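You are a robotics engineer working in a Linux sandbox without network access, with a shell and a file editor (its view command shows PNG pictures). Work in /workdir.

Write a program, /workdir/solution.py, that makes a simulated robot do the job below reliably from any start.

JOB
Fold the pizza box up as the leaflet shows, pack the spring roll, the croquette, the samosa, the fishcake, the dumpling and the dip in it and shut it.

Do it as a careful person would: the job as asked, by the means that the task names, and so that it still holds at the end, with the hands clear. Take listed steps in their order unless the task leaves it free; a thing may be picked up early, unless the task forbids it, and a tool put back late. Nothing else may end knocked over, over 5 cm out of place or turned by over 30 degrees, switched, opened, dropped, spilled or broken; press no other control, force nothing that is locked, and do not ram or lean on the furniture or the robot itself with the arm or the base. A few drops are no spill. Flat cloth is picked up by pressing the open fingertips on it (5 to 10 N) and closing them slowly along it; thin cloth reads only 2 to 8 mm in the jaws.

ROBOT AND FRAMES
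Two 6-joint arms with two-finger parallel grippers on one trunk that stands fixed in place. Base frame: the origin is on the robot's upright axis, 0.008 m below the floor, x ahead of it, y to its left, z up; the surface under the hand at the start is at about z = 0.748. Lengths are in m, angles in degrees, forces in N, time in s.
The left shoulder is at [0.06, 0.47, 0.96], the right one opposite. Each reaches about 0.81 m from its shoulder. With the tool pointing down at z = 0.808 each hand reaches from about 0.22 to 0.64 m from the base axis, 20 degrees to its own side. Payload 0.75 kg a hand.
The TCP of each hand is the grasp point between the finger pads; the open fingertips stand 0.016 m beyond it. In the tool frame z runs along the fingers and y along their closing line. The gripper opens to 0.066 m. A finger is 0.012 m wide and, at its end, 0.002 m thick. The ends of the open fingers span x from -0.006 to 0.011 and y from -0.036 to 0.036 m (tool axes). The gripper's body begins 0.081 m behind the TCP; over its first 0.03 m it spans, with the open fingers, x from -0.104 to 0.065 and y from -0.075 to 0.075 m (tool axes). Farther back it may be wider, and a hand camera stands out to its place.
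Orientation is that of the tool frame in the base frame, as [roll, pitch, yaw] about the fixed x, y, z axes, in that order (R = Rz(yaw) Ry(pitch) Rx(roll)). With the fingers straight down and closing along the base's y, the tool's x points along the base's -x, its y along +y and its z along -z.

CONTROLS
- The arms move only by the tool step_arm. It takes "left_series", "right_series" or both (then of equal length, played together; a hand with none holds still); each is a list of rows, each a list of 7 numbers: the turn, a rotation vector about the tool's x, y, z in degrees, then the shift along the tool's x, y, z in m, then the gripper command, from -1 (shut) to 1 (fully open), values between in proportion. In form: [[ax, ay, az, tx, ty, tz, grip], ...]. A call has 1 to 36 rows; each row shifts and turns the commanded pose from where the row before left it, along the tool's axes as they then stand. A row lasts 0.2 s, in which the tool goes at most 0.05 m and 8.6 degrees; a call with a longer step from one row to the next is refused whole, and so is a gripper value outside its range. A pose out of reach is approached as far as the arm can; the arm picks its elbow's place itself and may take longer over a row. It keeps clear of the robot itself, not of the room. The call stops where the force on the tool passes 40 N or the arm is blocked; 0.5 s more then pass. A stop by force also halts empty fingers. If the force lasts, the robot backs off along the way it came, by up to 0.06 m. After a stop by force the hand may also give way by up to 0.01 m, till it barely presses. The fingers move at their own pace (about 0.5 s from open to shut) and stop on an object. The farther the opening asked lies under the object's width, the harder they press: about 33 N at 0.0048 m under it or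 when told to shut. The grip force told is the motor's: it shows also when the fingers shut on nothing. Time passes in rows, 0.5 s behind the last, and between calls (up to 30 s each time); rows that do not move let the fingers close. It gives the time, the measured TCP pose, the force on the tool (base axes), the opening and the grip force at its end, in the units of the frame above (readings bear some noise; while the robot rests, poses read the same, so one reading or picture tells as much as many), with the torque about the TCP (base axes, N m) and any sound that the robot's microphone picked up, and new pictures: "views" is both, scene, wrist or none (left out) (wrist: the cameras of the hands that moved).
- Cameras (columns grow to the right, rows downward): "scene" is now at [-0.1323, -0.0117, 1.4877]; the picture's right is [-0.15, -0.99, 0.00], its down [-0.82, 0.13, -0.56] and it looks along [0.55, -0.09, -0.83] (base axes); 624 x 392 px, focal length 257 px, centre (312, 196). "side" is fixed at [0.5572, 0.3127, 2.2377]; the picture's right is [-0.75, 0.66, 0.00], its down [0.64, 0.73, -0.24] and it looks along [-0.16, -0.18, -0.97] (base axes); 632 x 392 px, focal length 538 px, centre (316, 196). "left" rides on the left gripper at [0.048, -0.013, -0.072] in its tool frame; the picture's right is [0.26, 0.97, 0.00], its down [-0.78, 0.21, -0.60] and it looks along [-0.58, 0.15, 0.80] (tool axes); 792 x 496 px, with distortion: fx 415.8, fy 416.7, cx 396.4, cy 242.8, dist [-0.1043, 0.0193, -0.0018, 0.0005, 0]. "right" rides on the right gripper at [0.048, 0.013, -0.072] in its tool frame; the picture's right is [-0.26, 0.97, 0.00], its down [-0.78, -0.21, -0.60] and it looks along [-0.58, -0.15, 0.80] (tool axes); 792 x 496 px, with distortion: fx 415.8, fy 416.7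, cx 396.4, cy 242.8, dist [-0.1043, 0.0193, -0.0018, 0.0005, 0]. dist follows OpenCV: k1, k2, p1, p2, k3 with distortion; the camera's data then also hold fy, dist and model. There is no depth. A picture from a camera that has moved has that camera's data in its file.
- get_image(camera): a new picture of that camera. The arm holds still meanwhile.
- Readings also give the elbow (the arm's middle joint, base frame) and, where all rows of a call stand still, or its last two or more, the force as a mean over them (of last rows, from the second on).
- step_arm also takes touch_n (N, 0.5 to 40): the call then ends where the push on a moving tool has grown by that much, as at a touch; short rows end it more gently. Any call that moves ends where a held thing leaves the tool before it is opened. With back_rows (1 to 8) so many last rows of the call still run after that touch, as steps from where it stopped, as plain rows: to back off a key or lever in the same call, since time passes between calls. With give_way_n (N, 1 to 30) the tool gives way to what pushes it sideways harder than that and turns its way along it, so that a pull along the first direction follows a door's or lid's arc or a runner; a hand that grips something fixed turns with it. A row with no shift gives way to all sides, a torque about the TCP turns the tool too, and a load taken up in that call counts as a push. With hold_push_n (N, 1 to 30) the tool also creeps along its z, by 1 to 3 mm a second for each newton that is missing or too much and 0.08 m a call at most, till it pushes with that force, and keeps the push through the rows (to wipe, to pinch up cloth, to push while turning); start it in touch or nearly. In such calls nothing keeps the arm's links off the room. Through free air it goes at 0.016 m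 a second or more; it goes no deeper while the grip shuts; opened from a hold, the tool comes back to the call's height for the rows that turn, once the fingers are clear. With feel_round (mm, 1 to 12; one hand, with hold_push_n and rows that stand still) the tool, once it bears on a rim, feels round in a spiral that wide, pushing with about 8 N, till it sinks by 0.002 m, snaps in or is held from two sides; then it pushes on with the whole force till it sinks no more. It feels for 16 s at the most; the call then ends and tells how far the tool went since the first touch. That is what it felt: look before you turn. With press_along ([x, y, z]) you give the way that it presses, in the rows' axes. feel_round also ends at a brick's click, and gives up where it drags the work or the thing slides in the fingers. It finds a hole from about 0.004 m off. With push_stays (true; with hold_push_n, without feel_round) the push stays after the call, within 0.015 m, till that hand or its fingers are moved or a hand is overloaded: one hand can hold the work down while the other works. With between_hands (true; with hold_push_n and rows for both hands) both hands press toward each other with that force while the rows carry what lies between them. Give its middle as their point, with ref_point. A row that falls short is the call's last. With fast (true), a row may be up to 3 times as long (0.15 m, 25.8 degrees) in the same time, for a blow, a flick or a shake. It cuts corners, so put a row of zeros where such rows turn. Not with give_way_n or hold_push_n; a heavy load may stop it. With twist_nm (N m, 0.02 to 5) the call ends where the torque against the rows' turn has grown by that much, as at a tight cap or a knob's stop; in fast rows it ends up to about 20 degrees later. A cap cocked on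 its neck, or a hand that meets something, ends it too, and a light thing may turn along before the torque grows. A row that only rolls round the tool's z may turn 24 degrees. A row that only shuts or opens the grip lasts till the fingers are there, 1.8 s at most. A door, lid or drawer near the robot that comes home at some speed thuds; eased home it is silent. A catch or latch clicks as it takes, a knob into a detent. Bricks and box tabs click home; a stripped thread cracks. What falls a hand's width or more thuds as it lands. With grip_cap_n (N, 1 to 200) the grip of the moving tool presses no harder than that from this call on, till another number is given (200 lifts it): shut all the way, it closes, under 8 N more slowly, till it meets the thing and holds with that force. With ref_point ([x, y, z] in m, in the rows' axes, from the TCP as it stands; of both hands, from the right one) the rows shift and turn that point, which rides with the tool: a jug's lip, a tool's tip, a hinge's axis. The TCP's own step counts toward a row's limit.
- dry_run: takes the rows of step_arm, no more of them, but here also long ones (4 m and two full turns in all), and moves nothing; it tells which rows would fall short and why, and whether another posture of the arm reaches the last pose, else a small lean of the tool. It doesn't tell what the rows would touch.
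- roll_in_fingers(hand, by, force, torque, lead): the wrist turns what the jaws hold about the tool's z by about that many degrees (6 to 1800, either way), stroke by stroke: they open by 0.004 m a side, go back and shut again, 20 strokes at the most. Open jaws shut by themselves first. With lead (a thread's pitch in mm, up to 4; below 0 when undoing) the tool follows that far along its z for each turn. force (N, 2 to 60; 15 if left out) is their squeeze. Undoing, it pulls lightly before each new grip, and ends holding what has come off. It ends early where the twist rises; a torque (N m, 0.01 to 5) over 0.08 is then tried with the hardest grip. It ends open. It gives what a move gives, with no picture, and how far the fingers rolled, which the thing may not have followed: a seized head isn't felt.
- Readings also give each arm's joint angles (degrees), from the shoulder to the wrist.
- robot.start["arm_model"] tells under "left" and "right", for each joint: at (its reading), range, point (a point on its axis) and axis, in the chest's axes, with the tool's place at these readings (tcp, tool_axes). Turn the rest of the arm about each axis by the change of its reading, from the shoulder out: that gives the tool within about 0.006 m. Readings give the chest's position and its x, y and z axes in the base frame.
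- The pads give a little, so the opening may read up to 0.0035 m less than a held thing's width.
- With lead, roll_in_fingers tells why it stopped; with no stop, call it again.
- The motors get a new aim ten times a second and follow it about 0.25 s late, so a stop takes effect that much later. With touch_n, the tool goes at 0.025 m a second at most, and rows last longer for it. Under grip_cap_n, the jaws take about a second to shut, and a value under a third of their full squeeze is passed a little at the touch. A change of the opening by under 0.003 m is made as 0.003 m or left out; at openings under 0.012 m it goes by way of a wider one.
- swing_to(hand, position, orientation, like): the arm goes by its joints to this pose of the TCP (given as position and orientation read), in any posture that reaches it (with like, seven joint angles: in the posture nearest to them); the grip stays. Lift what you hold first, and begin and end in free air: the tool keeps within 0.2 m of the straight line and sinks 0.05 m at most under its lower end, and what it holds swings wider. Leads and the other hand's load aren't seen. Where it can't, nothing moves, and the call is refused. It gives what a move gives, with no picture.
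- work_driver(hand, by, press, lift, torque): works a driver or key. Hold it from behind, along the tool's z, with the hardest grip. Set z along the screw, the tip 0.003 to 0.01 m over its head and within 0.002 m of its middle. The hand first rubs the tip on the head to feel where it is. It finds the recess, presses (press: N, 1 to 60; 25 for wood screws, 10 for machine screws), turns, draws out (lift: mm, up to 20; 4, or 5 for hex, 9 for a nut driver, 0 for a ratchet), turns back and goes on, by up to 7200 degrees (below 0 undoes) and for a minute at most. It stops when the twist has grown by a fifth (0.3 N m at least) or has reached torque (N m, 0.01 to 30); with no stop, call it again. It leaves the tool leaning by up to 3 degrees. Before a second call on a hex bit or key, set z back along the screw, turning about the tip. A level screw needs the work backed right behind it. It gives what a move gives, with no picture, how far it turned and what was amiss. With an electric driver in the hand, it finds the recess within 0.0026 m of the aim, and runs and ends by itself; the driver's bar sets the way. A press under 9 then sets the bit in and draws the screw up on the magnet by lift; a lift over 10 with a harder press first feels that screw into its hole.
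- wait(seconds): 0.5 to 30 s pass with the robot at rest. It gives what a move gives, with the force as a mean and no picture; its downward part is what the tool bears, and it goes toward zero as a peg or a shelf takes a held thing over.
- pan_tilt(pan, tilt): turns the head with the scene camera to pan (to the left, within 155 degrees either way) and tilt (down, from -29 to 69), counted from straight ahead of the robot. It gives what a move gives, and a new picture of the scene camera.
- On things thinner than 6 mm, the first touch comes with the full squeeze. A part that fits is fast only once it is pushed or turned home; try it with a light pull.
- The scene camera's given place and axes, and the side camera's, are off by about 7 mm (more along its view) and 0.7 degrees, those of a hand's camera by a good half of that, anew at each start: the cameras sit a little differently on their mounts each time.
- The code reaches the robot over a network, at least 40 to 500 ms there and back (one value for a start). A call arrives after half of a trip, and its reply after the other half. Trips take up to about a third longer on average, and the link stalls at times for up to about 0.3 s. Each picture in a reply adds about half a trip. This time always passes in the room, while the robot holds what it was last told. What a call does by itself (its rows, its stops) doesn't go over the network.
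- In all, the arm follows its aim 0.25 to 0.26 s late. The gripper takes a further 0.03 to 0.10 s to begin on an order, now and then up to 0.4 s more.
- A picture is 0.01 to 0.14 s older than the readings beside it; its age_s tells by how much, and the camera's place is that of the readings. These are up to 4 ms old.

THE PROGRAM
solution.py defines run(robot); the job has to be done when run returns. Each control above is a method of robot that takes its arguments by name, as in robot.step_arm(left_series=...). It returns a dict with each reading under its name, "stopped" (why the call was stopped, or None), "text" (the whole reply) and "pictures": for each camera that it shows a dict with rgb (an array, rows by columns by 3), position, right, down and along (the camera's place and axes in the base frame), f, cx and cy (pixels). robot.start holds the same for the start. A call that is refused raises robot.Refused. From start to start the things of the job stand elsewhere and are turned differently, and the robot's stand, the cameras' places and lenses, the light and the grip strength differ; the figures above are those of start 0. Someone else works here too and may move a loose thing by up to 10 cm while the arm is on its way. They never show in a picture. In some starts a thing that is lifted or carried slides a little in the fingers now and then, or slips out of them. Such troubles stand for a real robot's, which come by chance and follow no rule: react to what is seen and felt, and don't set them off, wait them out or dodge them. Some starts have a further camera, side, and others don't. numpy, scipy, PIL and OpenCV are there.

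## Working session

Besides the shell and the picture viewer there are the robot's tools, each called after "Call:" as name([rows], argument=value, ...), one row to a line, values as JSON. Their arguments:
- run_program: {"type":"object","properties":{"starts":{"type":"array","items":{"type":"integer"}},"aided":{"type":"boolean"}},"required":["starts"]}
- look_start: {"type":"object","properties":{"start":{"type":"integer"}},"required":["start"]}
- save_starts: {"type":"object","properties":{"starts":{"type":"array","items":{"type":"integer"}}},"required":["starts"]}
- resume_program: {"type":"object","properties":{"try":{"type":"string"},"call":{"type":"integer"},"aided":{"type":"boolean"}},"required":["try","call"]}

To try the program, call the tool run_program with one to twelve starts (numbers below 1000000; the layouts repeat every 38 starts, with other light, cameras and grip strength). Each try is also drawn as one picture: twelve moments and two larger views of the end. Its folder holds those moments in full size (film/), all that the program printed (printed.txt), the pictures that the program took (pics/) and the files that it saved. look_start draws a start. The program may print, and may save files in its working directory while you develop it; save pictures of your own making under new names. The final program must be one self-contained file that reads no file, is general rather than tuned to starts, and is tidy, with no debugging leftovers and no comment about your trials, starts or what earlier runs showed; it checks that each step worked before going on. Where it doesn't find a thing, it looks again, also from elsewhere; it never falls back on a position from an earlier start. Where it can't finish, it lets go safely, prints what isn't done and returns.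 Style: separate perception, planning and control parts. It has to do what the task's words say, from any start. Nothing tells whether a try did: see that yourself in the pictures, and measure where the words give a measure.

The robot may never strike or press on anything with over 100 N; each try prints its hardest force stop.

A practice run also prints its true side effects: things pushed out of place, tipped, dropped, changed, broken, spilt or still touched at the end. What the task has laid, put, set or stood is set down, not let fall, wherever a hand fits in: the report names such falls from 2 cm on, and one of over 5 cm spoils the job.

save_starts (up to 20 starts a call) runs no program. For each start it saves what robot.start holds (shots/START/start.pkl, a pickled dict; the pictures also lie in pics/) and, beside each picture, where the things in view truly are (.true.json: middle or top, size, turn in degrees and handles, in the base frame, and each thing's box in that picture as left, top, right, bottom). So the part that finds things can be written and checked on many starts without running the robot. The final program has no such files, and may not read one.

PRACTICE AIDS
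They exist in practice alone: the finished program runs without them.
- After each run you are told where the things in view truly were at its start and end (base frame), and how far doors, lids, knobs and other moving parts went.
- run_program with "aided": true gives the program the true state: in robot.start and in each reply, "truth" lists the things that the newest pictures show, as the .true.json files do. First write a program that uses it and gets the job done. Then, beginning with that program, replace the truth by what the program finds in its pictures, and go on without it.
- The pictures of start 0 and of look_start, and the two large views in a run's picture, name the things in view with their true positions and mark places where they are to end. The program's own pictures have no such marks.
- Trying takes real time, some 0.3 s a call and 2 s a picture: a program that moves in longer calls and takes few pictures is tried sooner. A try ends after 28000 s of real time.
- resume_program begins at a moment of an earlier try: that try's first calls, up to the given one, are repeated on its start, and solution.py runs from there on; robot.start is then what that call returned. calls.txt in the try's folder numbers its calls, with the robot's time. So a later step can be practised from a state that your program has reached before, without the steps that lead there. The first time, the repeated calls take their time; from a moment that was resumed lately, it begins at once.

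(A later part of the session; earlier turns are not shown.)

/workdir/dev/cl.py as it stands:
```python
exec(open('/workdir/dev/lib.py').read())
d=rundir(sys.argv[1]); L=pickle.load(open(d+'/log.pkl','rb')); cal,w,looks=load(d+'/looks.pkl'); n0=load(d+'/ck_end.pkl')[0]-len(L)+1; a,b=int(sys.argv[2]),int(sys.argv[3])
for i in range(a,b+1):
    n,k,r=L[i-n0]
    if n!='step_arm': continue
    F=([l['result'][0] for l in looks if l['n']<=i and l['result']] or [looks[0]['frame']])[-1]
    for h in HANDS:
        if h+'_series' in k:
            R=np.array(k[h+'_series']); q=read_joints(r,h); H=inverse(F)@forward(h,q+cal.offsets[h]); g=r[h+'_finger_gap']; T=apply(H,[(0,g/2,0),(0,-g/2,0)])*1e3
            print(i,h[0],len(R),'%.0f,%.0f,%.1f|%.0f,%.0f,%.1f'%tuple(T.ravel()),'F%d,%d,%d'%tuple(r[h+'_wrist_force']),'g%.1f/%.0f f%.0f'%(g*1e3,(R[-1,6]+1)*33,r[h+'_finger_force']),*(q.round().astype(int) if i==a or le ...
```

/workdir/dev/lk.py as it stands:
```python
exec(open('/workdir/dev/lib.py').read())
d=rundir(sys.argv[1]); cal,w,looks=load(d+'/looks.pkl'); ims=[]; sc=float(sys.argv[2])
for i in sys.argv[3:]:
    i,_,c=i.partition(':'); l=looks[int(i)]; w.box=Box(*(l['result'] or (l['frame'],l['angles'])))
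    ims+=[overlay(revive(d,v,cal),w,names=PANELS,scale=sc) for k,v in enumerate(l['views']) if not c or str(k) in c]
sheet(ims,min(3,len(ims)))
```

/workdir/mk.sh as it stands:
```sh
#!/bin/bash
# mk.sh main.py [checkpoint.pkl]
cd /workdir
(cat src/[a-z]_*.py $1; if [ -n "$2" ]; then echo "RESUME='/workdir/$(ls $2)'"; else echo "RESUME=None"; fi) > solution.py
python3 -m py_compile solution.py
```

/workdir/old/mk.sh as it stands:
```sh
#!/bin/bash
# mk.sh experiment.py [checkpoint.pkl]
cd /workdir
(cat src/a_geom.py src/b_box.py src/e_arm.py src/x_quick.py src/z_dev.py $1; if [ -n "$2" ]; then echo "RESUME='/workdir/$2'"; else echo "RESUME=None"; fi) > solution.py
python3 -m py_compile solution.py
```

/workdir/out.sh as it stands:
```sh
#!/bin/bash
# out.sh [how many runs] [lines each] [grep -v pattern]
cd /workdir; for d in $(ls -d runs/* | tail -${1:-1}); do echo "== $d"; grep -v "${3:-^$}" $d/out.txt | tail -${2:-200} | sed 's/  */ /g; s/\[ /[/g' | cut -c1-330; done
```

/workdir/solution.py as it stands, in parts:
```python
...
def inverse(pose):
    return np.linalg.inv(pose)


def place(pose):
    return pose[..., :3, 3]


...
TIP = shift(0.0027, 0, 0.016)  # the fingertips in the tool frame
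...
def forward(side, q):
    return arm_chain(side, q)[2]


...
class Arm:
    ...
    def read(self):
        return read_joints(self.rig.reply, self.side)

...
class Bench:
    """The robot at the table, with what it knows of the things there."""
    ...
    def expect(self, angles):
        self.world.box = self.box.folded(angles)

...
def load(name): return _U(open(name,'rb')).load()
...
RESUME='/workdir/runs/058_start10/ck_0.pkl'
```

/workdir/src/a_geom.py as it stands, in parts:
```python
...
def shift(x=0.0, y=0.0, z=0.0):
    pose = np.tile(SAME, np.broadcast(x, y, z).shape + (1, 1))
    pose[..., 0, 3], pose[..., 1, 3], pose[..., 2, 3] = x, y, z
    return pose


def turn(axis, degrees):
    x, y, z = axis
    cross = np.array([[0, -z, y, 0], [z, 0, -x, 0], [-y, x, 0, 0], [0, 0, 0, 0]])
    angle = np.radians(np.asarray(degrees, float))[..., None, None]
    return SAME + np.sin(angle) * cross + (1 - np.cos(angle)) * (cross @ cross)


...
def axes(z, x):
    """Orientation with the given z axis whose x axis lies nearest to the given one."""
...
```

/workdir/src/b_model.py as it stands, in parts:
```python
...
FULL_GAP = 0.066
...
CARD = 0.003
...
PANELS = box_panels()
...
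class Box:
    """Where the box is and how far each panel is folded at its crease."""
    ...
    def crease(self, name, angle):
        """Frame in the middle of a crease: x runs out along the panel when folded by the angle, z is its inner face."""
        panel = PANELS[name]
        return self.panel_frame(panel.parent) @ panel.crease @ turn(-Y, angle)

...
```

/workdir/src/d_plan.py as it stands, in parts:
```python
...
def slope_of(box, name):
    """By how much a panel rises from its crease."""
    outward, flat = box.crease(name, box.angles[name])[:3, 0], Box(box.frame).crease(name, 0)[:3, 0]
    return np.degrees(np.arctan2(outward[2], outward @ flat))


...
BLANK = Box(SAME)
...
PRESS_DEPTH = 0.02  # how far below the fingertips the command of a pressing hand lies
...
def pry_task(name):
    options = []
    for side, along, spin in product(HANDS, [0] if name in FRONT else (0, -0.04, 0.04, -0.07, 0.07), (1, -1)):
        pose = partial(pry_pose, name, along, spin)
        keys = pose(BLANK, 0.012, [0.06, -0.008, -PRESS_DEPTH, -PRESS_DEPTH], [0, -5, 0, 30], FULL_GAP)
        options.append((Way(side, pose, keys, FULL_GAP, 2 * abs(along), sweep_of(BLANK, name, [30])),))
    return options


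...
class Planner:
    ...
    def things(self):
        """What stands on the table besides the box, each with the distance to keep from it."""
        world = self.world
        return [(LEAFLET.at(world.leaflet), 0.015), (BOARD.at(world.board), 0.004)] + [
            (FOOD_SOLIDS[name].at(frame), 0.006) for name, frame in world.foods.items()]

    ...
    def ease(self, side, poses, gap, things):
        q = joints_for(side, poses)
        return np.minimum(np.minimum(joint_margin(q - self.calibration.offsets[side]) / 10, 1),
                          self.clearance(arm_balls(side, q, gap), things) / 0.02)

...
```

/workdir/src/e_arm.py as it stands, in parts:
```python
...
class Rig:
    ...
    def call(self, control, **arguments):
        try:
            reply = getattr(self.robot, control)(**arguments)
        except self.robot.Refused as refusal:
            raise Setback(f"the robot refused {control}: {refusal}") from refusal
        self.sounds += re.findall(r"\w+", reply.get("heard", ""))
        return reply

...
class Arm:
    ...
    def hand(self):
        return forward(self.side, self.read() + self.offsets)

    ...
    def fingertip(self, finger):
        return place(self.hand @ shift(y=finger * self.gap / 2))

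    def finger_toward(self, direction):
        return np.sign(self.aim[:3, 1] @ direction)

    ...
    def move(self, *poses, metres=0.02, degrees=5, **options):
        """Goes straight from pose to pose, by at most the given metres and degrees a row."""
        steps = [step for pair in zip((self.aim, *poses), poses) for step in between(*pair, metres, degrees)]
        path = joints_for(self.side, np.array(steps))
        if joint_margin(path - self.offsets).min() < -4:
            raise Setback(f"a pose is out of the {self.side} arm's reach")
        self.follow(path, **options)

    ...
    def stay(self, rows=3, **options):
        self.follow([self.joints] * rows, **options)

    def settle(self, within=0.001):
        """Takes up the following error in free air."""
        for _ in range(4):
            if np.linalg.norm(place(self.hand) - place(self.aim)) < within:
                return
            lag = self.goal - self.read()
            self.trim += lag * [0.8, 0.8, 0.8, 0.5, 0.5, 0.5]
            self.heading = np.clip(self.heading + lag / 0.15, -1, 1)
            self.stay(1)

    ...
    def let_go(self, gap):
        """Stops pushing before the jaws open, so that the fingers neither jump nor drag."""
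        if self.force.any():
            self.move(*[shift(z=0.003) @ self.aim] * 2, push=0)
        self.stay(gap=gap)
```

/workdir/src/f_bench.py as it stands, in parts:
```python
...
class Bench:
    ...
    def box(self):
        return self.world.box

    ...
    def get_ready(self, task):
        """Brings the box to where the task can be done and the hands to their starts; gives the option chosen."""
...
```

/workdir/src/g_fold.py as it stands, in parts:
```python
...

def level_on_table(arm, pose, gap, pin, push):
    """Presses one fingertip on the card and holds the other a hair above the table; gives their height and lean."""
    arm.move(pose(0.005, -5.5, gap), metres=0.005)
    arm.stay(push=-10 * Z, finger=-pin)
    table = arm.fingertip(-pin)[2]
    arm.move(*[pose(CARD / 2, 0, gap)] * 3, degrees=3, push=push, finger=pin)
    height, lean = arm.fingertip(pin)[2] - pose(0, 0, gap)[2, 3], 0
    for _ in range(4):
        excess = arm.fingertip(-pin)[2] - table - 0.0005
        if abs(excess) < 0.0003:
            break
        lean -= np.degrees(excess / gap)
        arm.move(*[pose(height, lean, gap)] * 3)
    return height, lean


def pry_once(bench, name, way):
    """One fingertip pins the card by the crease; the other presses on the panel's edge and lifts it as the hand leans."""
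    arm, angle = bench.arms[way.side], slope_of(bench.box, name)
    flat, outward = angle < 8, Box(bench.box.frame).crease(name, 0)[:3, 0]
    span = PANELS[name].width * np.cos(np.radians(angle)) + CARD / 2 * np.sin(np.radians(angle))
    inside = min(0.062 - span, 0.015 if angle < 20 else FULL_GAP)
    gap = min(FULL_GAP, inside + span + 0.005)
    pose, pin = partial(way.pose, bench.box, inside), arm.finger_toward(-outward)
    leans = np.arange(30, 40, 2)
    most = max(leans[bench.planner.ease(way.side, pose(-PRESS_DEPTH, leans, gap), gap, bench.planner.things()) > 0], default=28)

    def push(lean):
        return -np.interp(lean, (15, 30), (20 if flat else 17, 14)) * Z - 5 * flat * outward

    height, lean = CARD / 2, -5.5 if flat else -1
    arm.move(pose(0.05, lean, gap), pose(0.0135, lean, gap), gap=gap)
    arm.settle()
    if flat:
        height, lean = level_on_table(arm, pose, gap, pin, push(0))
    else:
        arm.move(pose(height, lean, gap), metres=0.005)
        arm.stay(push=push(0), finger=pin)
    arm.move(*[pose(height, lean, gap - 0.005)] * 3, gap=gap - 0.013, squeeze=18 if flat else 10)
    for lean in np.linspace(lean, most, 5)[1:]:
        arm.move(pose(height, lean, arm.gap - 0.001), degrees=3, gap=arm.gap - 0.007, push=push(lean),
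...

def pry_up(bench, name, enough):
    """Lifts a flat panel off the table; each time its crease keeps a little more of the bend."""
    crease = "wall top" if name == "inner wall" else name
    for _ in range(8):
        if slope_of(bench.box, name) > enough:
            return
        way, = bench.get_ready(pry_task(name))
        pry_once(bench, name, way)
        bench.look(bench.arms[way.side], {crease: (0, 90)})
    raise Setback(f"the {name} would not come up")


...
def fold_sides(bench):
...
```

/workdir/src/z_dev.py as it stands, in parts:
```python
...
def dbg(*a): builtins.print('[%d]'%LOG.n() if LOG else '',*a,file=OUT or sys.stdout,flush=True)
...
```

View /tmp/m.png

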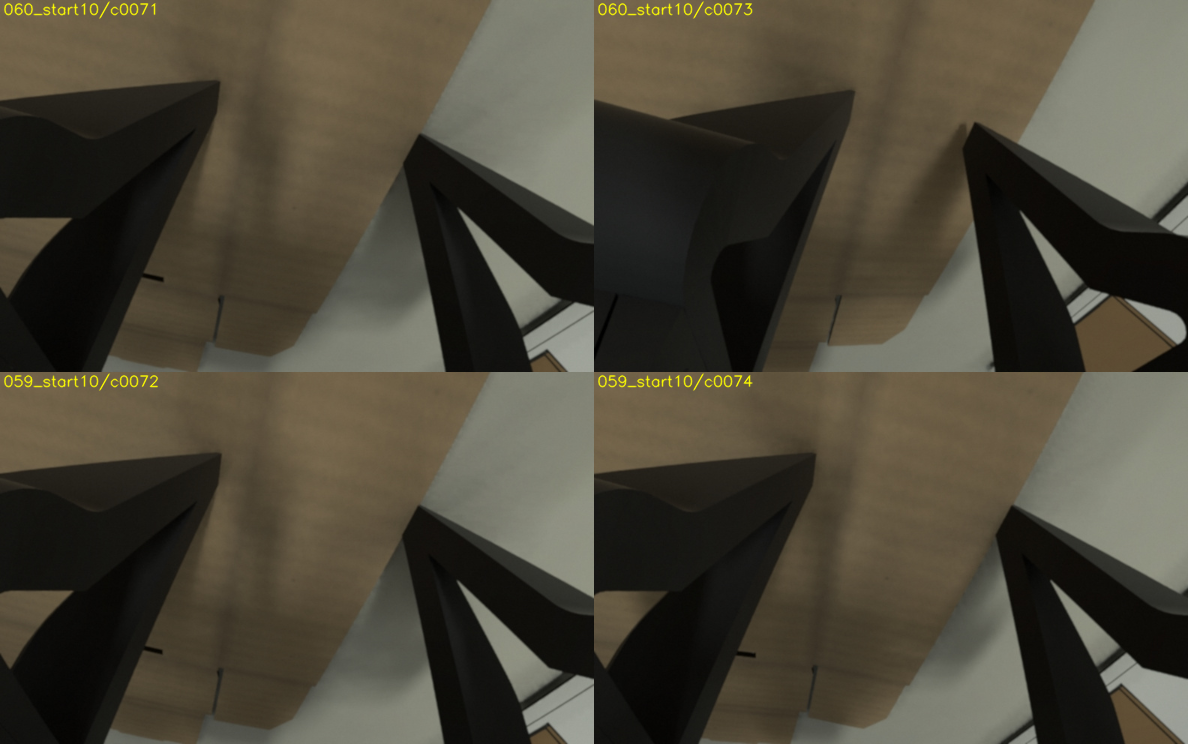

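```bash
cd /workdir; cat > /tmp/e.py <<'E'
import sys; sys.path.insert(0,'dev'); from ed import *
span("def level_on_table", "def pry_up", '''def level_on_table(arm, pose, gap, pin, push):
    """Presses one fingertip on the card and holds the other a hair above the table; gives their height and lean."""
    arm.move(pose(0.005, -5.5, gap), metres=0.005)
    arm.stay(push=-8 * Z, finger=-pin)
    table = arm.fingertip(-pin)[2]
    arm.move(*[pose(CARD / 2, 0, gap)] * 3, degrees=3, push=push, finger=pin)
    height, lean = arm.fingertip(pin)[2] - pose(0, 0, gap)[2, 3], 0
    for _ in range(4):
        excess = arm.fingertip(-pin)[2] - table - 0.0004
        if abs(excess) < 0.0003:
            break
        lean -= np.degrees(excess / gap)
        arm.move(*[pose(height, lean, gap)] * 3)
    return height, lean


def pry_once(bench, name, way):
    """One fingertip pins the card by the crease; the other presses on the panel's edge and lifts it as the hand leans."""
    arm, angle = bench.arms[way.side], slope_of(bench.box, name)
    flat, outward = angle < 6, Box(bench.box.frame).crease(name, 0)[:3, 0]
    span = PANELS[name].width * np.cos(np.radians(angle)) + CARD / 2 * np.sin(np.radians(angle))
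    inside = min(0.062 - span, 0.015 if angle < 20 else FULL_GAP)
    gap = min(FULL_GAP, inside + span + 0.005)
    pose, pin = partial(way.pose, bench.box, inside), arm.finger_toward(-outward)
    leans = np.arange(30, 40, 2)
    most = max(leans[bench.planner.ease(way.side, pose(-PRESS_DEPTH, leans, gap), gap, bench.planner.things()) > 0], default=28)

    def push(lean):
        return -np.interp(lean, (15, 30), (17, 14)) * Z

    height, lean = CARD / 2, -5.5 if flat else -1
    arm.move(pose(0.05, lean, gap), pose(0.0135, lean, gap), gap=gap)
    arm.settle()
    if flat:
        height, lean = level_on_table(arm, pose, gap, pin, push(0))
    else:
        arm.move(pose(height, lean, gap), metres=0.005)
        arm.stay(push=push(0), finger=pin)
    arm.move(*[pose(height, lean, gap - 0.005)] * 3, gap=gap - 0.016, squeeze=16)
    s=''
    st=lambda:'[%d g%.1f f%.0f F%d]'%(lean,arm.gap*1e3,bench.rig.reply[arm.side+'_finger_force'],bench.rig.reply[arm.side+'_wrist_force'][2])
    s+=st()
    for lean in np.linspace(lean, most, 8)[1:]:
        arm.move(*[pose(height, lean, arm.gap - 0.0005)] * 2, degrees=3, push=push(lean))
        s+=st()
    dbg(s)
    arm.move(pose(height + 0.003, lean, arm.gap + 0.002), gap=arm.gap + 0.002, push=0)
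    arm.move(pose(height + 0.003, lean, FULL_GAP), metres=0.005, gap=FULL_GAP)
    arm.move(bench.box.frame @ way.keys[0])


''')
rep("def settle(self, within=0.001)","def settle(self, within=0.0015)")
rep("""        keys = pose(BLANK, 0.012, [0.06, -0.008, -PRESS_DEPTH, -PRESS_DEPTH], [0, -5, 0, 30], FULL_GAP)
""","""        keys = pose(BLANK, [0.04, 0.012, 0.012, 0.012], [0.06, -0.008, -PRESS_DEPTH, -PRESS_DEPTH], [22, -5, 0, 30], FULL_GAP)
""")
E
python3 /tmp/e.py; cat > /tmp/main.py <<'E'
def main(b):
    for n in 'far side','near side','inner wall','lid flap':
        pry_up(b,n,{'inner wall':27,'lid flap':35}.get(n,40))
E
./mk.sh /tmp/main.py runs/058_start10/ck_0.pkl
```

```text
(no output)
```

Call:
resume_program(try="058_start10", call=58, aided=true)

```text
start 10: the program ran to its end; ended at 115 s after 0 calls; force stops 0; side effects: none; picture: runs/061_start10/film.png
truly, at the start (base frame, m): pizza box middle [0.253, 0.247, 0.742], turned 2.0 degrees; spring roll middle [0.339, -0.047, 0.762], turned -157.0 degrees; pizza box inside top [0.253, 0.248, 0.743], turned 2.0 degrees; croquette middle [0.324, -0.124, 0.763], turned -166.0 degrees; samosa middle [0.41, -0.11, 0.761], turned -151.0 degrees; fishcake middle [0.345, -0.201, 0.759], turned -161.0 degrees; dumpling middle [0.43, -0.188, 0.763], turned -169.0 degrees; dip middle [0.415, -0.267, 0.766], turned -146.0 degrees; pizza box wall top middle [0.258, 0.086, 0.742], turned to -0.0 degrees (shut 90.0, open 0.0); pizza box front wall middle [0.257, 0.114, 0.742], turned to -0.0 degrees (shut 90.0, open 0.0); pizza box inner wall middle [0.259, 0.057, 0.742], turned to 0.0 degrees (shut 90.0, open 0.0); pizza box right front ear middle [0.384, 0.118, 0.742], turned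 to -0.0 degrees (shut 90.0, open 0.0); chopping board middle [0.378, -0.158, 0.745], turned -161.0 degrees; pizza box left front ear middle [0.13, 0.11, 0.742], turned to -0.0 degrees (shut 90.0, open 0.0); pizza box right side middle [0.38, 0.251, 0.742], turned to 0.0 degrees (shut 90.0, open 0.0); pizza box left side middle [0.126, 0.243, 0.742], turned to -0.0 degrees (shut 90.0, open 0.0)
truly, at the end (base frame, m): pizza box middle [0.253, 0.247, 0.742], turned 2.0 degrees; spring roll middle [0.339, -0.047, 0.762], turned -157.0 degrees; pizza box inside top [0.253, 0.248, 0.743], turned 2.0 degrees; croquette middle [0.324, -0.124, 0.763], turned -166.0 degrees; samosa middle [0.41, -0.11, 0.761], turned -151.0 degrees; fishcake middle [0.345, -0.201, 0.759], turned -161.0 degrees; dumpling middle [0.43, -0.188, 0.763], turned -169.0 degrees; dip middle [0.415, -0.267, 0.766], turned -146.0 degrees; pizza box back wall middle [0.249, 0.379, 0.742], turned to -0.0 degrees (shut 90.0, open 0.0); pizza box lid middle [0.245, 0.506, 0.742], turned to 0.0 degrees (shut 90.0, open 0.0); pizza box right back ear middle [0.376, 0.382, 0.742], turned to 0.0 degrees (shut 90.0, open 0.0); pizza box right lid wing middle [0.362, 0.513, 0.742], turned to 0.0 degrees (shut 90.0, open 0.0); pizza box left back ear middle [0.122, 0.374, 0.742], turned to 0.0 degrees (shut 90.0, open 0.0); pizza box left lid wing middle [0.128, 0.506, 0.742], turned to 0.0 degrees (shut 90.0, open 0.0); pizza box right side middle [0.38, 0.251, 0.742], turned to 0.0 degrees (shut 90.0, open 0.0); pizza box lid flap middle [0.241, 0.628, 0.742], turned to 0.0 degrees (shut 90.0, open 0.0)
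truly, parts that move: pizza box wall top turns from 90 (shut) to 0 (open) degrees: -0 at the start, -0 to -0 on the way, -0 at the end; pizza box front wall turns from 90 (shut) to 0 (open) degrees: -0 at the start, -0 to -0 on the way, -0 at the end; pizza box inner wall turns from 90 (shut) to 0 (open) degrees: 0 at the start, 0 to 0 on the way, 0 at the end; pizza box right front ear turns from 90 (shut) to 0 (open) degrees: -0 at the start, -0 to -0 on the way, -0 at the end; pizza box left front ear turns from 90 (shut) to 0 (open) degrees: -0 at the start, -0 to -0 on the way, -0 at the end; pizza box right side turns from 90 (shut) to 0 (open) degrees: 0 at the start, 0 to 0 on the way, 0 at the end; pizza box left side turns from 90 (shut) to 0 (open) degrees: -0 at the start, -0 to -0 on the way, -0 at the end; pizza box back wall turns from 90 (shut) to 0 (open) degrees: -0 at the start, -0 to -0 on the way, -0 at the end
```

```bash
cd /workdir; ./out.sh 1
```

```text
== runs/061_start10
[58] EXC [('pry_up', 1680), ('pry_task', 969), ('pry_pose', 880)] TypeError("bad operand type for unary -: 'list'")
[58] CK end t=114 real=0
```

```bash
cd /workdir; cat > dev/dry.py <<'E'
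src=open('/workdir/solution.py').read(); exec(compile(src,'solution.py','exec'))
class Fake:
    Refused=KeyError; T={}; k=0; t=0
    def n(s): return s.k
    def __getattr__(s,n):
        if n.startswith('__'): raise AttributeError(n)
        def f(**k):
            s.k+=1; r=dict(job.rig.reply); r['stopped']=None; r.pop('heard',None); r['clock']+=k.get('seconds',0)+0.8+0.2*len(k.get('left_series',k.get('right_series',[])))
            for h,a in job.arms.items():
                P=forward(h,a.goal)@inverse(TIP); r[h+'_position']=place(P); r[h+'_orientation']=Rotation.from_matrix(P[:3,:3]).as_euler('xyz',degrees=True); r[h+'_finger_gap']=max(a.gap_asked,getattr(s,'_w',0.002) if False else WIDTH[0])
            return r
        return f
WIDTH=[0.002]
LOG=Fake(); _,job=load(RESUME)
def look(b,arm,ranges=None,*a,**k):
    if sys._getframe(1).f_code.co_name=='pry_up':
        for n in ranges: b.expect({n:b.box.angles[n]+21})
    b.seen_at=b.rig.reply
Bench.look=look
def checkpoint(n,s): print('ck',n,round(s.rig.reply['clock']))
if len(sys.argv)>1: exec(open(sys.argv[1]).read())
t=time.time(); main(job); print('dry ok',LOG.k,round(time.time()-t,1))
E
python3 - <<'E'
import sys; sys.path.insert(0,'dev'); from ed import *
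rep("""        keys = pose(BLANK, [0.04, 0.012, 0.012, 0.012], [0.06, -0.008, -PRESS_DEPTH, -PRESS_DEPTH], [22, -5, 0, 30], FULL_GAP)
""","""        keys = [pose(BLANK, *key, FULL_GAP) for key in
                ((0.04, 0.06, 22), (0.012, -0.008, -5), (0.012, -PRESS_DEPTH, 0), (0.012, -PRESS_DEPTH, 30))]
""")
E
./mk.sh /tmp/main.py runs/058_start10/ck_0.pkl; python3 dev/dry.py | cut -c1-150
```

```text
[1] ready l[fs,0,1]
[14] [-2 g50.0 f0 F2][3 g50.0 f0 F2][9 g50.0 f0 F2][15 g50.0 f0 F2][20 g50.0 f0 F2][26 g50.0 f0 F2][32 g50.0 f0 F2][38 g50.0 f0 F2]
[17] ready l[fs,0,1]
[28] [-1 g50.0 f0 F2][4 g50.0 f0 F2][10 g50.0 f0 F2][15 g50.0 f0 F2][21 g50.0 f0 F2][26 g50.0 f0 F2][32 g50.0 f0 F2][38 g50.0 f0 F2]
[31] MOVE there is no place to which the box can be moved for the next foldTraceback (most recent call last):
  File "/workdir/dev/dry.py", line 22, in <module>
    t=time.time(); main(job); print('dry ok',LOG.k,round(time.time()-t,1))
                   ~~~~^^^^^
  File "solution.py", line 1825, in main
    pry_up(b,n,{'inner wall':27,'lid flap':35}.get(n,40))
    ~~~~~~^^^^^^^^^^^^^^^^^^^^^^^^^^^^^^^^^^^^^^^^^^^^^^^
  File "solution.py", line 1681, in pry_up
    way, = bench.get_ready(pry_task(name))
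           ~~~~~~~~~~~~~~~^^^^^^^^^^^^^^^^
  File "solution.py", line 1791, in g
    try: r=f(*a,**k)
           ~^^^^^^^^
  File "solution.py", line 1549, in get_ready
    self.move_box([task, *folds_left(self.box)])
    ~~~~~~~~~~~~~^^^^^^^^^^^^^^^^^^^^^^^^^^^^^^^
  File "solution.py", line 1600, in move_box
    way, path = self.planner.find_move(tasks, ways, range(-48, 49, 8) if sides else [yaw_of(self.box.frame)])
                ~~~~~~~~~~~~~~~~~~~~~~^^^^^^^^^^^^^^^^^^^^^^^^^^^^^^^^^^^^^^^^^^^^^^^^^^^^^^^^^^^^^^^^^^^^^^^
  File "solution.py", line 1791, in g
    try: r=f(*a,**k)
           ~^^^^^^^^
  File "solution.py", line 1220, in find_move
    raise Setback("there is no place to which the box can be moved for the next fold")
Setback: there is no place to which the box can be moved for the next fold
```

```bash
cd /workdir; cat > /tmp/main.py <<'E'
def main(b):
    fold_sides(b); checkpoint('1',b)
    for n in 'inner wall','lid flap':
        pry_up(b,n,{'inner wall':27,'lid flap':35}.get(n,40))
E
./mk.sh /tmp/main.py runs/058_start10/ck_0.pkl; python3 dev/dry.py 2>&1 | grep -v g50 | cut -c1-150 | tail -20; cat dev/sim.py
```

```text
ck 1 333
[107] ready l[iw,0,-1]
[123] ready l[iw,0,-1]
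[138] ready l[lf,0.07,-1]
Traceback (most recent call last):
  File "/workdir/dev/dry.py", line 22, in <module>
    t=time.time(); main(job); print('dry ok',LOG.k,round(time.time()-t,1))
                   ~~~~^^^^^
  File "solution.py", line 1826, in main
    pry_up(b,n,{'inner wall':27,'lid flap':35}.get(n,40))
    ~~~~~~^^^^^^^^^^^^^^^^^^^^^^^^^^^^^^^^^^^^^^^^^^^^^^^
  File "solution.py", line 1682, in pry_up
    pry_once(bench, name, way)
    ~~~~~~~~^^^^^^^^^^^^^^^^^^
  File "solution.py", line 1667, in pry_once
    arm.move(*[pose(height, lean, arm.gap - 0.0005)] * 2, degrees=3, push=push(lean))
    ~~~~~~~~^^^^^^^^^^^^^^^^^^^^^^^^^^^^^^^^^^^^^^^^^^^^^^^^^^^^^^^^^^^^^^^^^^^^^^^^^
  File "solution.py", line 1410, in move
    raise Setback(f"a pose is out of the {self.side} arm's reach")
Setback: a pose is out of the left arm's reach
exec(open('/workdir/dev/lib.py').read())
from multiprocessing import Pool
def one(s):
    w=offline_world(s); P=Planner(w,Calibration()); t0=time.time(); boxes=[w.box]; out=f'{s}: '
    m=lambda t:P.rate(t,w.box.frame[None]).max(); order=sorted(SIDES,key=lambda n:-m(pry_task(n)))
    A=[x for n in order for x in((n[0].upper(),pry_task(n),{n:45}),('o',side_fold_task(n),{n:85}))]+[('e',ear_task(n),{n:90}) for n in EARS]
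    A+=[('I',pry_task('inner wall'),{'wall top':20}),('R',front_task(),dict.fromkeys(FRONT,90)),('P',pry_task('lid flap'),{'lid flap':45}),('L',lid_lift_task(),{'back wall':42,'lid':35,'lid flap':20})]+[('w',wing_task(n),{n:90}) for n in WINGS]+[('f',flap_fold_task(),{'back wall':8,'lid':37,'lid flap':85}),('C',closing_task(),{})]
    for i,(n,t,after) in enumerate(A):
        if n=='C': w.foods={}
        if P.choose(t) is None:
            ways=[x for k in SIDES if w.box.angles[k]>40 for x in carry_ways(k)]
            try: way,path=P.find_move([a[1] for a in A[i:]],ways or slide_ways(),range(-48,49,8) if ways else [yaw_of(w.box.frame)])
            except Setback: out+=f'<{n}FAIL>'; w.box=w.box.folded(after); continue
            w.box=w.box.placed(path[-1]); out+=' %s%s,%d] '%('[' if ways else 'SLIDE[',mm(place(path[-1])[:2]/10).replace(' ',','),round(yaw_of(path[-1]))); boxes.append(w.box)
        o=P.choose(t); out+=n+('' if o[0].side=='left' or n=='R' else "'")+str(min(9,int(m(t)*10))); w.box=w.box.folded(after)
    return out+' %ds'%(time.time()-t0),plan_pic(w,boxes,0.62)
if __name__=='__main__':
    S=[int(a) for a in sys.argv[1:]] or range(38); R=Pool(2).map(one,S,1); print('\n'.join(r[0] for r in R)); sheet([r[1] for r in R],8,labels=S)
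```

```bash
cd /workdir; python3 - <<'E'
import sys; sys.path.insert(0,'dev'); from ed import *
rep("""    leans = np.arange(30, 40, 2)
    most = max(leans[bench.planner.ease(way.side, pose(-PRESS_DEPTH, leans, gap), gap, bench.planner.things()) > 0], default=28)
""","""    leans = np.arange(24, 40, 2)
    ease = bench.planner.ease(way.side, pose(-PRESS_DEPTH, leans, gap - 0.01), gap, bench.planner.things())
    most = max(leans[ease > 0], default=22)
""")
E
./mk.sh /tmp/main.py runs/058_start10/ck_0.pkl; python3 dev/dry.py 2>&1 | grep -v g50 | cut -c1-150 | tail -2
```

```text
    raise Setback(f"a pose is out of the {self.side} arm's reach")
Setback: a pose is out of the left arm's reach
```

Call:
resume_program(try="058_start10", call=58, aided=true)

```text
start 10: the program ran to its end; ended at 158 s after 41 calls; force stops 0; side effects: none; picture: runs/062_start10/film.png
truly, at the start (base frame, m): pizza box middle [0.253, 0.247, 0.742], turned 2.0 degrees; spring roll middle [0.339, -0.047, 0.762], turned -157.0 degrees; pizza box inside top [0.253, 0.248, 0.743], turned 2.0 degrees; croquette middle [0.324, -0.124, 0.763], turned -166.0 degrees; samosa middle [0.41, -0.11, 0.761], turned -151.0 degrees; fishcake middle [0.345, -0.201, 0.759], turned -161.0 degrees; dumpling middle [0.43, -0.188, 0.763], turned -169.0 degrees; dip middle [0.415, -0.267, 0.766], turned -146.0 degrees; pizza box wall top middle [0.258, 0.086, 0.742], turned to -0.0 degrees (shut 90.0, open 0.0); pizza box front wall middle [0.257, 0.114, 0.742], turned to -0.0 degrees (shut 90.0, open 0.0); pizza box inner wall middle [0.259, 0.057, 0.742], turned to 0.0 degrees (shut 90.0, open 0.0); pizza box right front ear middle [0.384, 0.118, 0.742], turned to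 -0.0 degrees (shut 90.0, open 0.0); chopping board middle [0.378, -0.158, 0.745], turned -161.0 degrees; pizza box left front ear middle [0.13, 0.11, 0.742], turned to -0.0 degrees (shut 90.0, open 0.0); pizza box right side middle [0.38, 0.251, 0.742], turned to 0.0 degrees (shut 90.0, open 0.0); pizza box left side middle [0.126, 0.243, 0.742], turned to -0.0 degrees (shut 90.0, open 0.0)
truly, at the end (base frame, m): pizza box middle [0.255, 0.246, 0.742], turned 1.0 degrees; spring roll middle [0.339, -0.047, 0.762], turned -157.0 degrees; pizza box inside top [0.255, 0.247, 0.744], turned 1.0 degrees; croquette middle [0.324, -0.124, 0.763], turned -166.0 degrees; samosa middle [0.41, -0.11, 0.761], turned -151.0 degrees; fishcake middle [0.345, -0.201, 0.759], turned -161.0 degrees; dumpling middle [0.43, -0.188, 0.763], turned -169.0 degrees; dip middle [0.415, -0.267, 0.766], turned -146.0 degrees; pizza box right side middle [0.382, 0.249, 0.742], turned to 0.0 degrees (shut 90.0, open 0.0); pizza box right front ear middle [0.385, 0.116, 0.742], turned to 0.0 degrees (shut 90.0, open 0.0); pizza box front wall middle [0.258, 0.113, 0.742], turned to 0.0 degrees (shut 90.0, open 0.0); pizza box wall top middle [0.259, 0.084, 0.742], turned to -0.0 degrees (shut 90.0, open 0.0); pizza box inner wall middle [0.259, 0.056, 0.742], turned to -0.0 degrees (shut 90.0, open 0.0); pizza box right back ear middle [0.378, 0.38, 0.742], turned to 0.0 degrees (shut 90.0, open 0.0); pizza box back wall middle [0.251, 0.378, 0.742], turned to -0.0 degrees (shut 90.0, open 0.0); pizza box left side middle [0.127, 0.242, 0.742], turned to -0.0 degrees (shut 90.0, open 0.0)
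truly, parts that move: pizza box wall top turns from 90 (shut) to 0 (open) degrees: -0 at the start, -0 to -0 on the way, -0 at the end; pizza box front wall turns from 90 (shut) to 0 (open) degrees: -0 at the start, -0 to -0 on the way, 0 at the end; pizza box inner wall turns from 90 (shut) to 0 (open) degrees: 0 at the start, 0 to 0 on the way, -0 at the end; pizza box right front ear turns from 90 (shut) to 0 (open) degrees: -0 at the start, -0 to -0 on the way, 0 at the end; pizza box left front ear turns from 90 (shut) to 0 (open) degrees: -0 at the start, -0 to -0 on the way, -0 at the end; pizza box right side turns from 90 (shut) to 0 (open) degrees: 0 at the start, 0 to 7.4 on the way, 0 at the end; pizza box left side turns from 90 (shut) to 0 (open) degrees: -0 at the start, -0 to -0 on the way, -0 at the end; pizza box back wall turns from 90 (shut) to 0 (open) degrees: -0 at the start, -0 to -0 on the way, -0 at the end
```

```bash
cd /workdir; ./out.sh 1
```

```text
== runs/062_start10
[63] look 0 box 254 244 y1.7 err 1 -3 0 -0.3 t0
[63] ready l[fs,0,1]
[81] [-2 g64.0 f13 F17][3 g63.8 f13 F21][9 g49.4 f0 F20][15 g48.1 f0 F21][20 g47.7 f0 F16][26 g47.9 f0 F15][32 g47.3 f0 F19][38 g46.7 f0 F22]
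[88] look 1 box 255 242 y1.9 err 0 -4 0 0.9 t0 fs=74/0
[88] MOVE l[fs,-0.05,0,1] to 382 425 -24
[93] look 2 box 254 244 y1.5 err -1 -2 0 0.5 t0 !fs=74/0
[99] grip gap 0.0
[99] EXC [('fold_sides', 1704), ('get_ready', 1549), ('move_box', 1606), ('grip_side', 1592), ('grip_card', 1440)] Setback('the left hand missed the card')
[99] CK end t=158 real=46
```

```bash
cd /workdir; python3 - <<'E'
import pickle
for r,n0 in ('059_start10',58),('060_start10',58):
    L=pickle.load(open(f'runs/{r}/log.pkl','rb'))
    print([(i+n0,t['now'],[u['tilt'] for u in x['truth'] if u['name']=='pizza box']) for i,(n,k,x) in enumerate(L) if k.get('camera')=='left' for t in x['truth'] if t['name']=='pizza box right side'][:14])
E
python3 dev/cl.py 062_10 64 78; rm -f /tmp/m.png; python3 dev/lk.py 062_10 0.6 1
```

```text
[(61, 0.0, [0]), (72, -0.0, [0]), (74, 8.7, [0]), (76, 14.8, [0]), (78, 18.8, [0]), (80, 18.8, [0]), (82, 18.8, [0]), (84, 18.8, [0]), (90, 4.4, [0]), (100, 4.7, [0]), (112, 7.2, [0]), (123, 7.3, [0]), (135, 8.7, [0]), (145, 8.9, [0])]
[(61, 0.0, [0]), (71, 0.0, [0]), (73, 0.0, [0]), (78, 0.0, [0]), (89, 0.4, [0]), (91, 0.0, [0]), (96, 0.0, [0]), (108, 0.9, [0]), (110, 14.8, [0]), (112, 0.1, [0]), (117, 0.1, [0])]
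64 l 8 156,1,5.7|91,2,12.0 F0,0,1 g66.0/66 f0 -33 31 108 -3 47 60 
65 l 1 156,1,5.2|90,1,11.8 F-2,1,-1 g66.0/66 f0 
66 l 1 158,-1,8.1|93,-1,14.3 F0,0,-3 g66.0/66 f0 
67 l 1 158,-1,9.5|92,-1,15.7 F3,-1,-2 g66.0/66 f0 
68 l 1 156,-0,7.9|90,-0,14.1 F1,0,1 g66.0/66 f0 
69 l 2 153,2,-0.4|88,2,6.5 F-3,4,8 g65.6/66 f0 
70 l 3 153,2,-0.5|89,2,6.0 F-3,4,20 g64.3/66 f0 
71 l 4 154,2,2.1|88,2,2.5 F0,0,23 g66.0/66 f0 
72 l 3 154,1,0.3|88,2,2.5 F-3,4,23 g66.0/66 f0 
73 l 3 154,1,-0.3|88,2,2.5 F-5,4,26 g66.0/66 f0 
74 l 3 153,1,-0.3|89,2,2.5 F2,-1,17 g64.0/50 f13 
75 l 3 153,1,6.0|89,2,2.4 F2,0,21 g63.8/50 f13 
76 l 3 142,2,10.1|93,2,2.6 F0,0,20 g49.4/50 f0 
77 l 3 139,2,15.3|93,2,2.7 F4,0,21 g48.1/50 f0 
78 l 3 137,3,20.2|93,2,3.1 F4,0,16 g47.7/50 f0 
```

View /tmp/m.png

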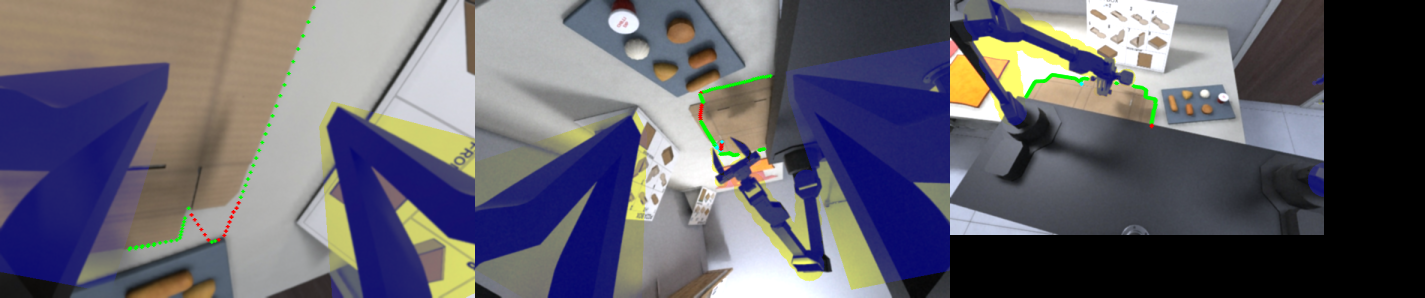

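```bash
cd /workdir; cat > /tmp/main.py <<'E'
def main(b):
    name='far side'; way,=b.get_ready(pry_task(name)); arm=b.arms[way.side]
    for trial,(cap,clear,inward,deg) in enumerate([(14,.0004,0,3),(7,.0004,0,3),(22,.0004,0,3),(14,.0004,0,0.6),(14,.0004,5,3),(14,-.0008,0,3),(14,.0004,-4,3)]*2):
        outward=Box(b.box.frame).crease(name,0)[:3,0]; gap=FULL_GAP; pose,pin=partial(way.pose,b.box,0.0106),arm.finger_toward(-outward); push=-17*Z-inward*outward
        arm.move(pose(0.0135,-5.5,gap),gap=gap); arm.settle(0.0015); arm.move(pose(0.005,-5.5,gap),metres=0.005); arm.stay(push=-8*Z,finger=-pin); table=arm.fingertip(-pin)[2]
        arm.move(*[pose(CARD/2,0,gap)]*3,degrees=3,push=push,finger=pin); h,lean=arm.fingertip(pin)[2]-pose(0,0,gap)[2,3],0
        lean-=np.degrees((arm.fingertip(-pin)[2]-table-0.0012)/gap); arm.move(*[pose(h,lean,gap)]*3)
        lean-=np.degrees((arm.fingertip(-pin)[2]-table-clear)/gap); arm.move(*[pose(h,lean,gap)]*3); s='z%.1f '%((arm.fingertip(-pin)[2]-table)*1e3)
        def st():
            b.rig.call('get_image',camera='left'); a=LOG.T[name]['now']; z=(arm.fingertip(-pin)[2]-table)*1e3
            return '[%.1f d%.1f g%.1f f%.0f]'%(a,z-51.4*np.sin(np.radians(a)),arm.gap*1e3,b.rig.reply['left_finger_force'])
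        arm.move(*[pose(h,lean,gap-0.005)]*3,gap=gap-0.013,squeeze=cap); s+=st()
        for l in (1.5,5,8.5):
            arm.move(*[pose(h,l,arm.gap-0.0005)]*2,degrees=deg); s+=st()
            if b.rig.reply['left_finger_force']<1: break
        dbg(cap,clear,inward,deg,s); arm.move(pose(h,lean,arm.gap)); arm.let_go(FULL_GAP); arm.move(way.pose(b.box,-0.02,0.06,-5,gap)); b.look(arm,{name:(0,16)})
E
./mk.sh /tmp/main.py runs/058_start10/ck_0.pkl
```

```text
(no output)
```

Call:
resume_program(try="058_start10", call=58, aided=true)

```text
start 10: the program ran to its end; ended at 405 s after 329 calls; force stops 0; side effects: none; picture: runs/063_start10/film.png
truly, at the start (base frame, m): pizza box middle [0.253, 0.247, 0.742], turned 2.0 degrees; spring roll middle [0.339, -0.047, 0.762], turned -157.0 degrees; pizza box inside top [0.253, 0.248, 0.743], turned 2.0 degrees; croquette middle [0.324, -0.124, 0.763], turned -166.0 degrees; samosa middle [0.41, -0.11, 0.761], turned -151.0 degrees; fishcake middle [0.345, -0.201, 0.759], turned -161.0 degrees; dumpling middle [0.43, -0.188, 0.763], turned -169.0 degrees; dip middle [0.415, -0.267, 0.766], turned -146.0 degrees; pizza box wall top middle [0.258, 0.086, 0.742], turned to -0.0 degrees (shut 90.0, open 0.0); pizza box front wall middle [0.257, 0.114, 0.742], turned to -0.0 degrees (shut 90.0, open 0.0); pizza box inner wall middle [0.259, 0.057, 0.742], turned to 0.0 degrees (shut 90.0, open 0.0); pizza box right front ear middle [0.384, 0.118, 0.742], turned to -0.0 degrees (shut 90.0, open 0.0); chopping board middle [0.378, -0.158, 0.745], turned -161.0 degrees; pizza box left front ear middle [0.13, 0.11, 0.742], turned to -0.0 degrees (shut 90.0, open 0.0); pizza box right side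 middle [0.38, 0.251, 0.742], turned to 0.0 degrees (shut 90.0, open 0.0); pizza box left side middle [0.126, 0.243, 0.742], turned to -0.0 degrees (shut 90.0, open 0.0)
truly, at the end (base frame, m): pizza box middle [0.234, 0.254, 0.742], turned 3.0 degrees; spring roll middle [0.339, -0.047, 0.762], turned -157.0 degrees; pizza box inside top [0.234, 0.256, 0.744], turned 3.0 degrees; croquette middle [0.324, -0.124, 0.763], turned -166.0 degrees; samosa middle [0.41, -0.11, 0.761], turned -151.0 degrees; fishcake middle [0.345, -0.201, 0.759], turned -161.0 degrees; dumpling middle [0.43, -0.188, 0.763], turned -169.0 degrees; dip middle [0.415, -0.267, 0.766], turned -146.0 degrees; pizza box right side middle [0.361, 0.262, 0.742], turned to -0.0 degrees (shut 90.0, open 0.0); pizza box right front ear middle [0.368, 0.13, 0.742], turned to 0.3 degrees (shut 90.0, open 0.0); pizza box right back ear middle [0.352, 0.394, 0.742], turned to 0.4 degrees (shut 90.0, open 0.0); pizza box front wall middle [0.242, 0.122, 0.742], turned to 0.1 degrees (shut 90.0, open 0.0); pizza box back wall middle [0.226, 0.386, 0.742], turned to -0.0 degrees (shut 90.0, open 0.0); pizza box wall top middle [0.243, 0.094, 0.742], turned to -0.0 degrees (shut 90.0, open 0.0); pizza box leaflet middle [0.626, 0.233, 0.873], turned -91.0 degrees; pizza box inner wall middle [0.245, 0.065, 0.742], turned to -0.0 degrees (shut 90.0, open 0.0)
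truly, parts that move: pizza box wall top turns from 90 (shut) to 0 (open) degrees: -0 at the start, -0 to -0 on the way, -0 at the end; pizza box front wall turns from 90 (shut) to 0 (open) degrees: -0 at the start, -0 to 0.2 on the way, 0.1 at the end; pizza box inner wall turns from 90 (shut) to 0 (open) degrees: 0 at the start, 0 to 0 on the way, -0 at the end; pizza box right front ear turns from 90 (shut) to 0 (open) degrees: -0 at the start, -0 to 0.3 on the way, 0.3 at the end; pizza box left front ear turns from 90 (shut) to 0 (open) degrees: -0 at the start, -0 to -0 on the way, -0 at the end; pizza box right side turns from 90 (shut) to 0 (open) degrees: 0 at the start, -0.1 to 13.5 on the way, -0 at the end; pizza box left side turns from 90 (shut) to 0 (open) degrees: -0 at the start, -0 to -0 on the way, -0 at the end; pizza box back wall turns from 90 (shut) to 0 (open) degrees: -0 at the start, -0 to -0 on the way, -0 at the end
```

```bash
cd /workdir; ./out.sh 1 100 look
```

```text
== runs/063_start10
[63] ready l[fs,0,1]
[77] 14 0.0004 0 3 z0.4 [0.5 d-0.2 g60.4 f13][4.8 d-0.1 g60.2 f13][8.9 d-0.0 g60.0 f12][13.5 d-0.2 g59.8 f11]
[99] 7 0.0004 0 3 z0.3 [0.8 d-0.6 g62.1 f6][5.2 d-0.2 g62.0 f5][8.2 d0.8 g61.8 f6][0.0 d10.2 g53.0 f0]
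[123] 22 0.0004 0 3 z0.3 [0.8 d0.1 g58.0 f11][5.4 d-0.0 g57.8 f11][9.2 d0.2 g57.8 f10][13.2 d-0.1 g57.5 f10]
[146] 14 0.0004 0 0.6 z0.5 [0.3 d0.3 g60.6 f13][4.7 d0.3 g60.4 f12][8.8 d0.5 g60.2 f12][0.0 d10.8 g54.2 f0]
[169] 14 0.0004 5 3 z-0.1 [0.5 d-0.0 g63.6 f12][4.9 d-0.1 g63.4 f13][8.8 d-0.2 g63.3 f13][13.4 d-0.2 g62.9 f12]
[192] 14 -0.0008 0 3 z-0.3 [0.4 d-0.2 g55.2 f6][5.0 d-0.0 g54.6 f5][7.9 d0.6 g54.1 f3][-0.0 d10.4 g51.4 f0]
[215] 14 0.0004 -4 3 z0.7 [0.4 d0.5 g58.3 f11][4.8 d0.7 g58.1 f11][9.0 d0.7 g57.9 f10][0.0 d11.3 g52.7 f0]
[237] 14 0.0004 0 3 z0.5 [0.2 d0.3 g61.4 f12][4.9 d0.3 g61.2 f12][9.0 d0.2 g61.1 f11][13.1 d0.3 g60.8 f13]
[263] 7 0.0004 0 3 z0.3 [-0.0 d0.1 g64.2 f6][4.1 d0.2 g64.1 f6][7.9 d1.0 g63.9 f5][0.1 d10.3 g55.4 f2]
[285] 22 0.0004 0 3 z0.6 [0.4 d0.7 g59.2 f13][4.6 d0.7 g59.0 f13][0.6 d7.1 g52.2 f0]
[308] 14 0.0004 0 0.6 z0.8 [0.2 d1.0 g62.4 f13][4.2 d0.9 g62.1 f12][8.4 d0.8 g62.0 f12][0.0 d10.3 g52.7 f0]
[334] 14 0.0004 5 3 z0.5 [0.3 d0.0 g58.4 f11][4.0 d0.2 g55.5 f4][7.8 d0.3 g55.4 f4][-0.0 d10.1 g52.2 f0]
[357] 14 -0.0008 0 3 z-0.1 [0.0 d0.2 g59.7 f13][5.8 d0.1 g59.5 f13][9.9 d-0.2 g59.3 f13][-0.0 d10.6 g52.4 f0]
[379] 14 0.0004 -4 3 z0.2 [0.5 d0.3 g62.7 f13][4.3 d0.2 g62.6 f13][8.3 d0.2 g62.4 f12][0.0 d10.4 g53.4 f0]
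[387] CK end t=404 real=324
```

```bash
cd /workdir; cat > /tmp/main.py <<'E'
def main(b):
    name='far side'; way,=b.get_ready(pry_task(name)); arm=b.arms[way.side]; spin=way.pose.args[2]
    for trial,(cap,yaw,pitch) in enumerate([(14,0,20),(14,8,20),(14,-8,20),(14,0,-20),(14,8,-20),(14,-8,-20),(9,8,20),(9,-8,20)]):
        outward=Box(b.box.frame).crease(name,0)[:3,0]; gap=FULL_GAP; pin=arm.finger_toward(-outward); push=-17*Z-2*outward; C=Box(b.box.frame).crease(name,0)
        def pose(h,lean,gap,p=0): return C@shift(-0.0106,0,h)@turn(-Y,lean)@turn(Z,yaw)@shift(y=-0.005*np.sign(p))@turn(X,p)@shift(gap/2,0.005*np.sign(p))@axes(-Z,spin*Y)
        arm.move(pose(0.0135,-5.5,gap),gap=gap); arm.settle(0.0015); arm.move(pose(0.005,-5.5,gap),metres=0.005); arm.stay(push=-8*Z,finger=-pin); table=arm.fingertip(-pin)[2]
        arm.move(*[pose(CARD/2,0,gap)]*3,degrees=3,push=push,finger=pin); h,lean=arm.fingertip(pin)[2]-pose(0,0,gap)[2,3],0
        lean-=np.degrees((arm.fingertip(-pin)[2]-table-0.0012)/gap); arm.move(*[pose(h,lean,gap)]*3)
        lean-=np.degrees((arm.fingertip(-pin)[2]-table-0.0004)/gap); arm.move(*[pose(h,lean,gap)]*3); s='z%.1f '%((arm.fingertip(-pin)[2]-table)*1e3)
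        def st():
            b.rig.call('get_image',camera='left'); a=LOG.T[name]['now']; z=(arm.fingertip(-pin)[2]-table-0.005*abs(arm.hand[2,0]))*1e3
            return '[%.1f d%.1f g%.1f f%.0f]'%(a,z-51.4*np.sin(np.radians(a)),arm.gap*1e3,b.rig.reply['left_finger_force'])
        arm.move(*[pose(h,lean,gap-0.005)]*3,gap=gap-0.013,squeeze=cap); s+=st()
        for l in (0,4,7):
            arm.move(*[pose(h,l,arm.gap-0.0005,pitch)]*2,degrees=3); s+=st()
            if b.rig.reply['left_finger_force']<1 or LOG.T[name]['now']>11: break
        dbg(cap,yaw,pitch,s,'pin %.1f'%((arm.fingertip(pin)[2]-table)*1e3)); arm.move(pose(h,lean,arm.gap)); arm.let_go(FULL_GAP); arm.move(way.pose(b.box,-0.02,0.06,-5,gap)); b.look(arm,{name:(0,16)})
E
./mk.sh /tmp/main.py runs/058_start10/ck_0.pkl
```

```text
(no output)
```

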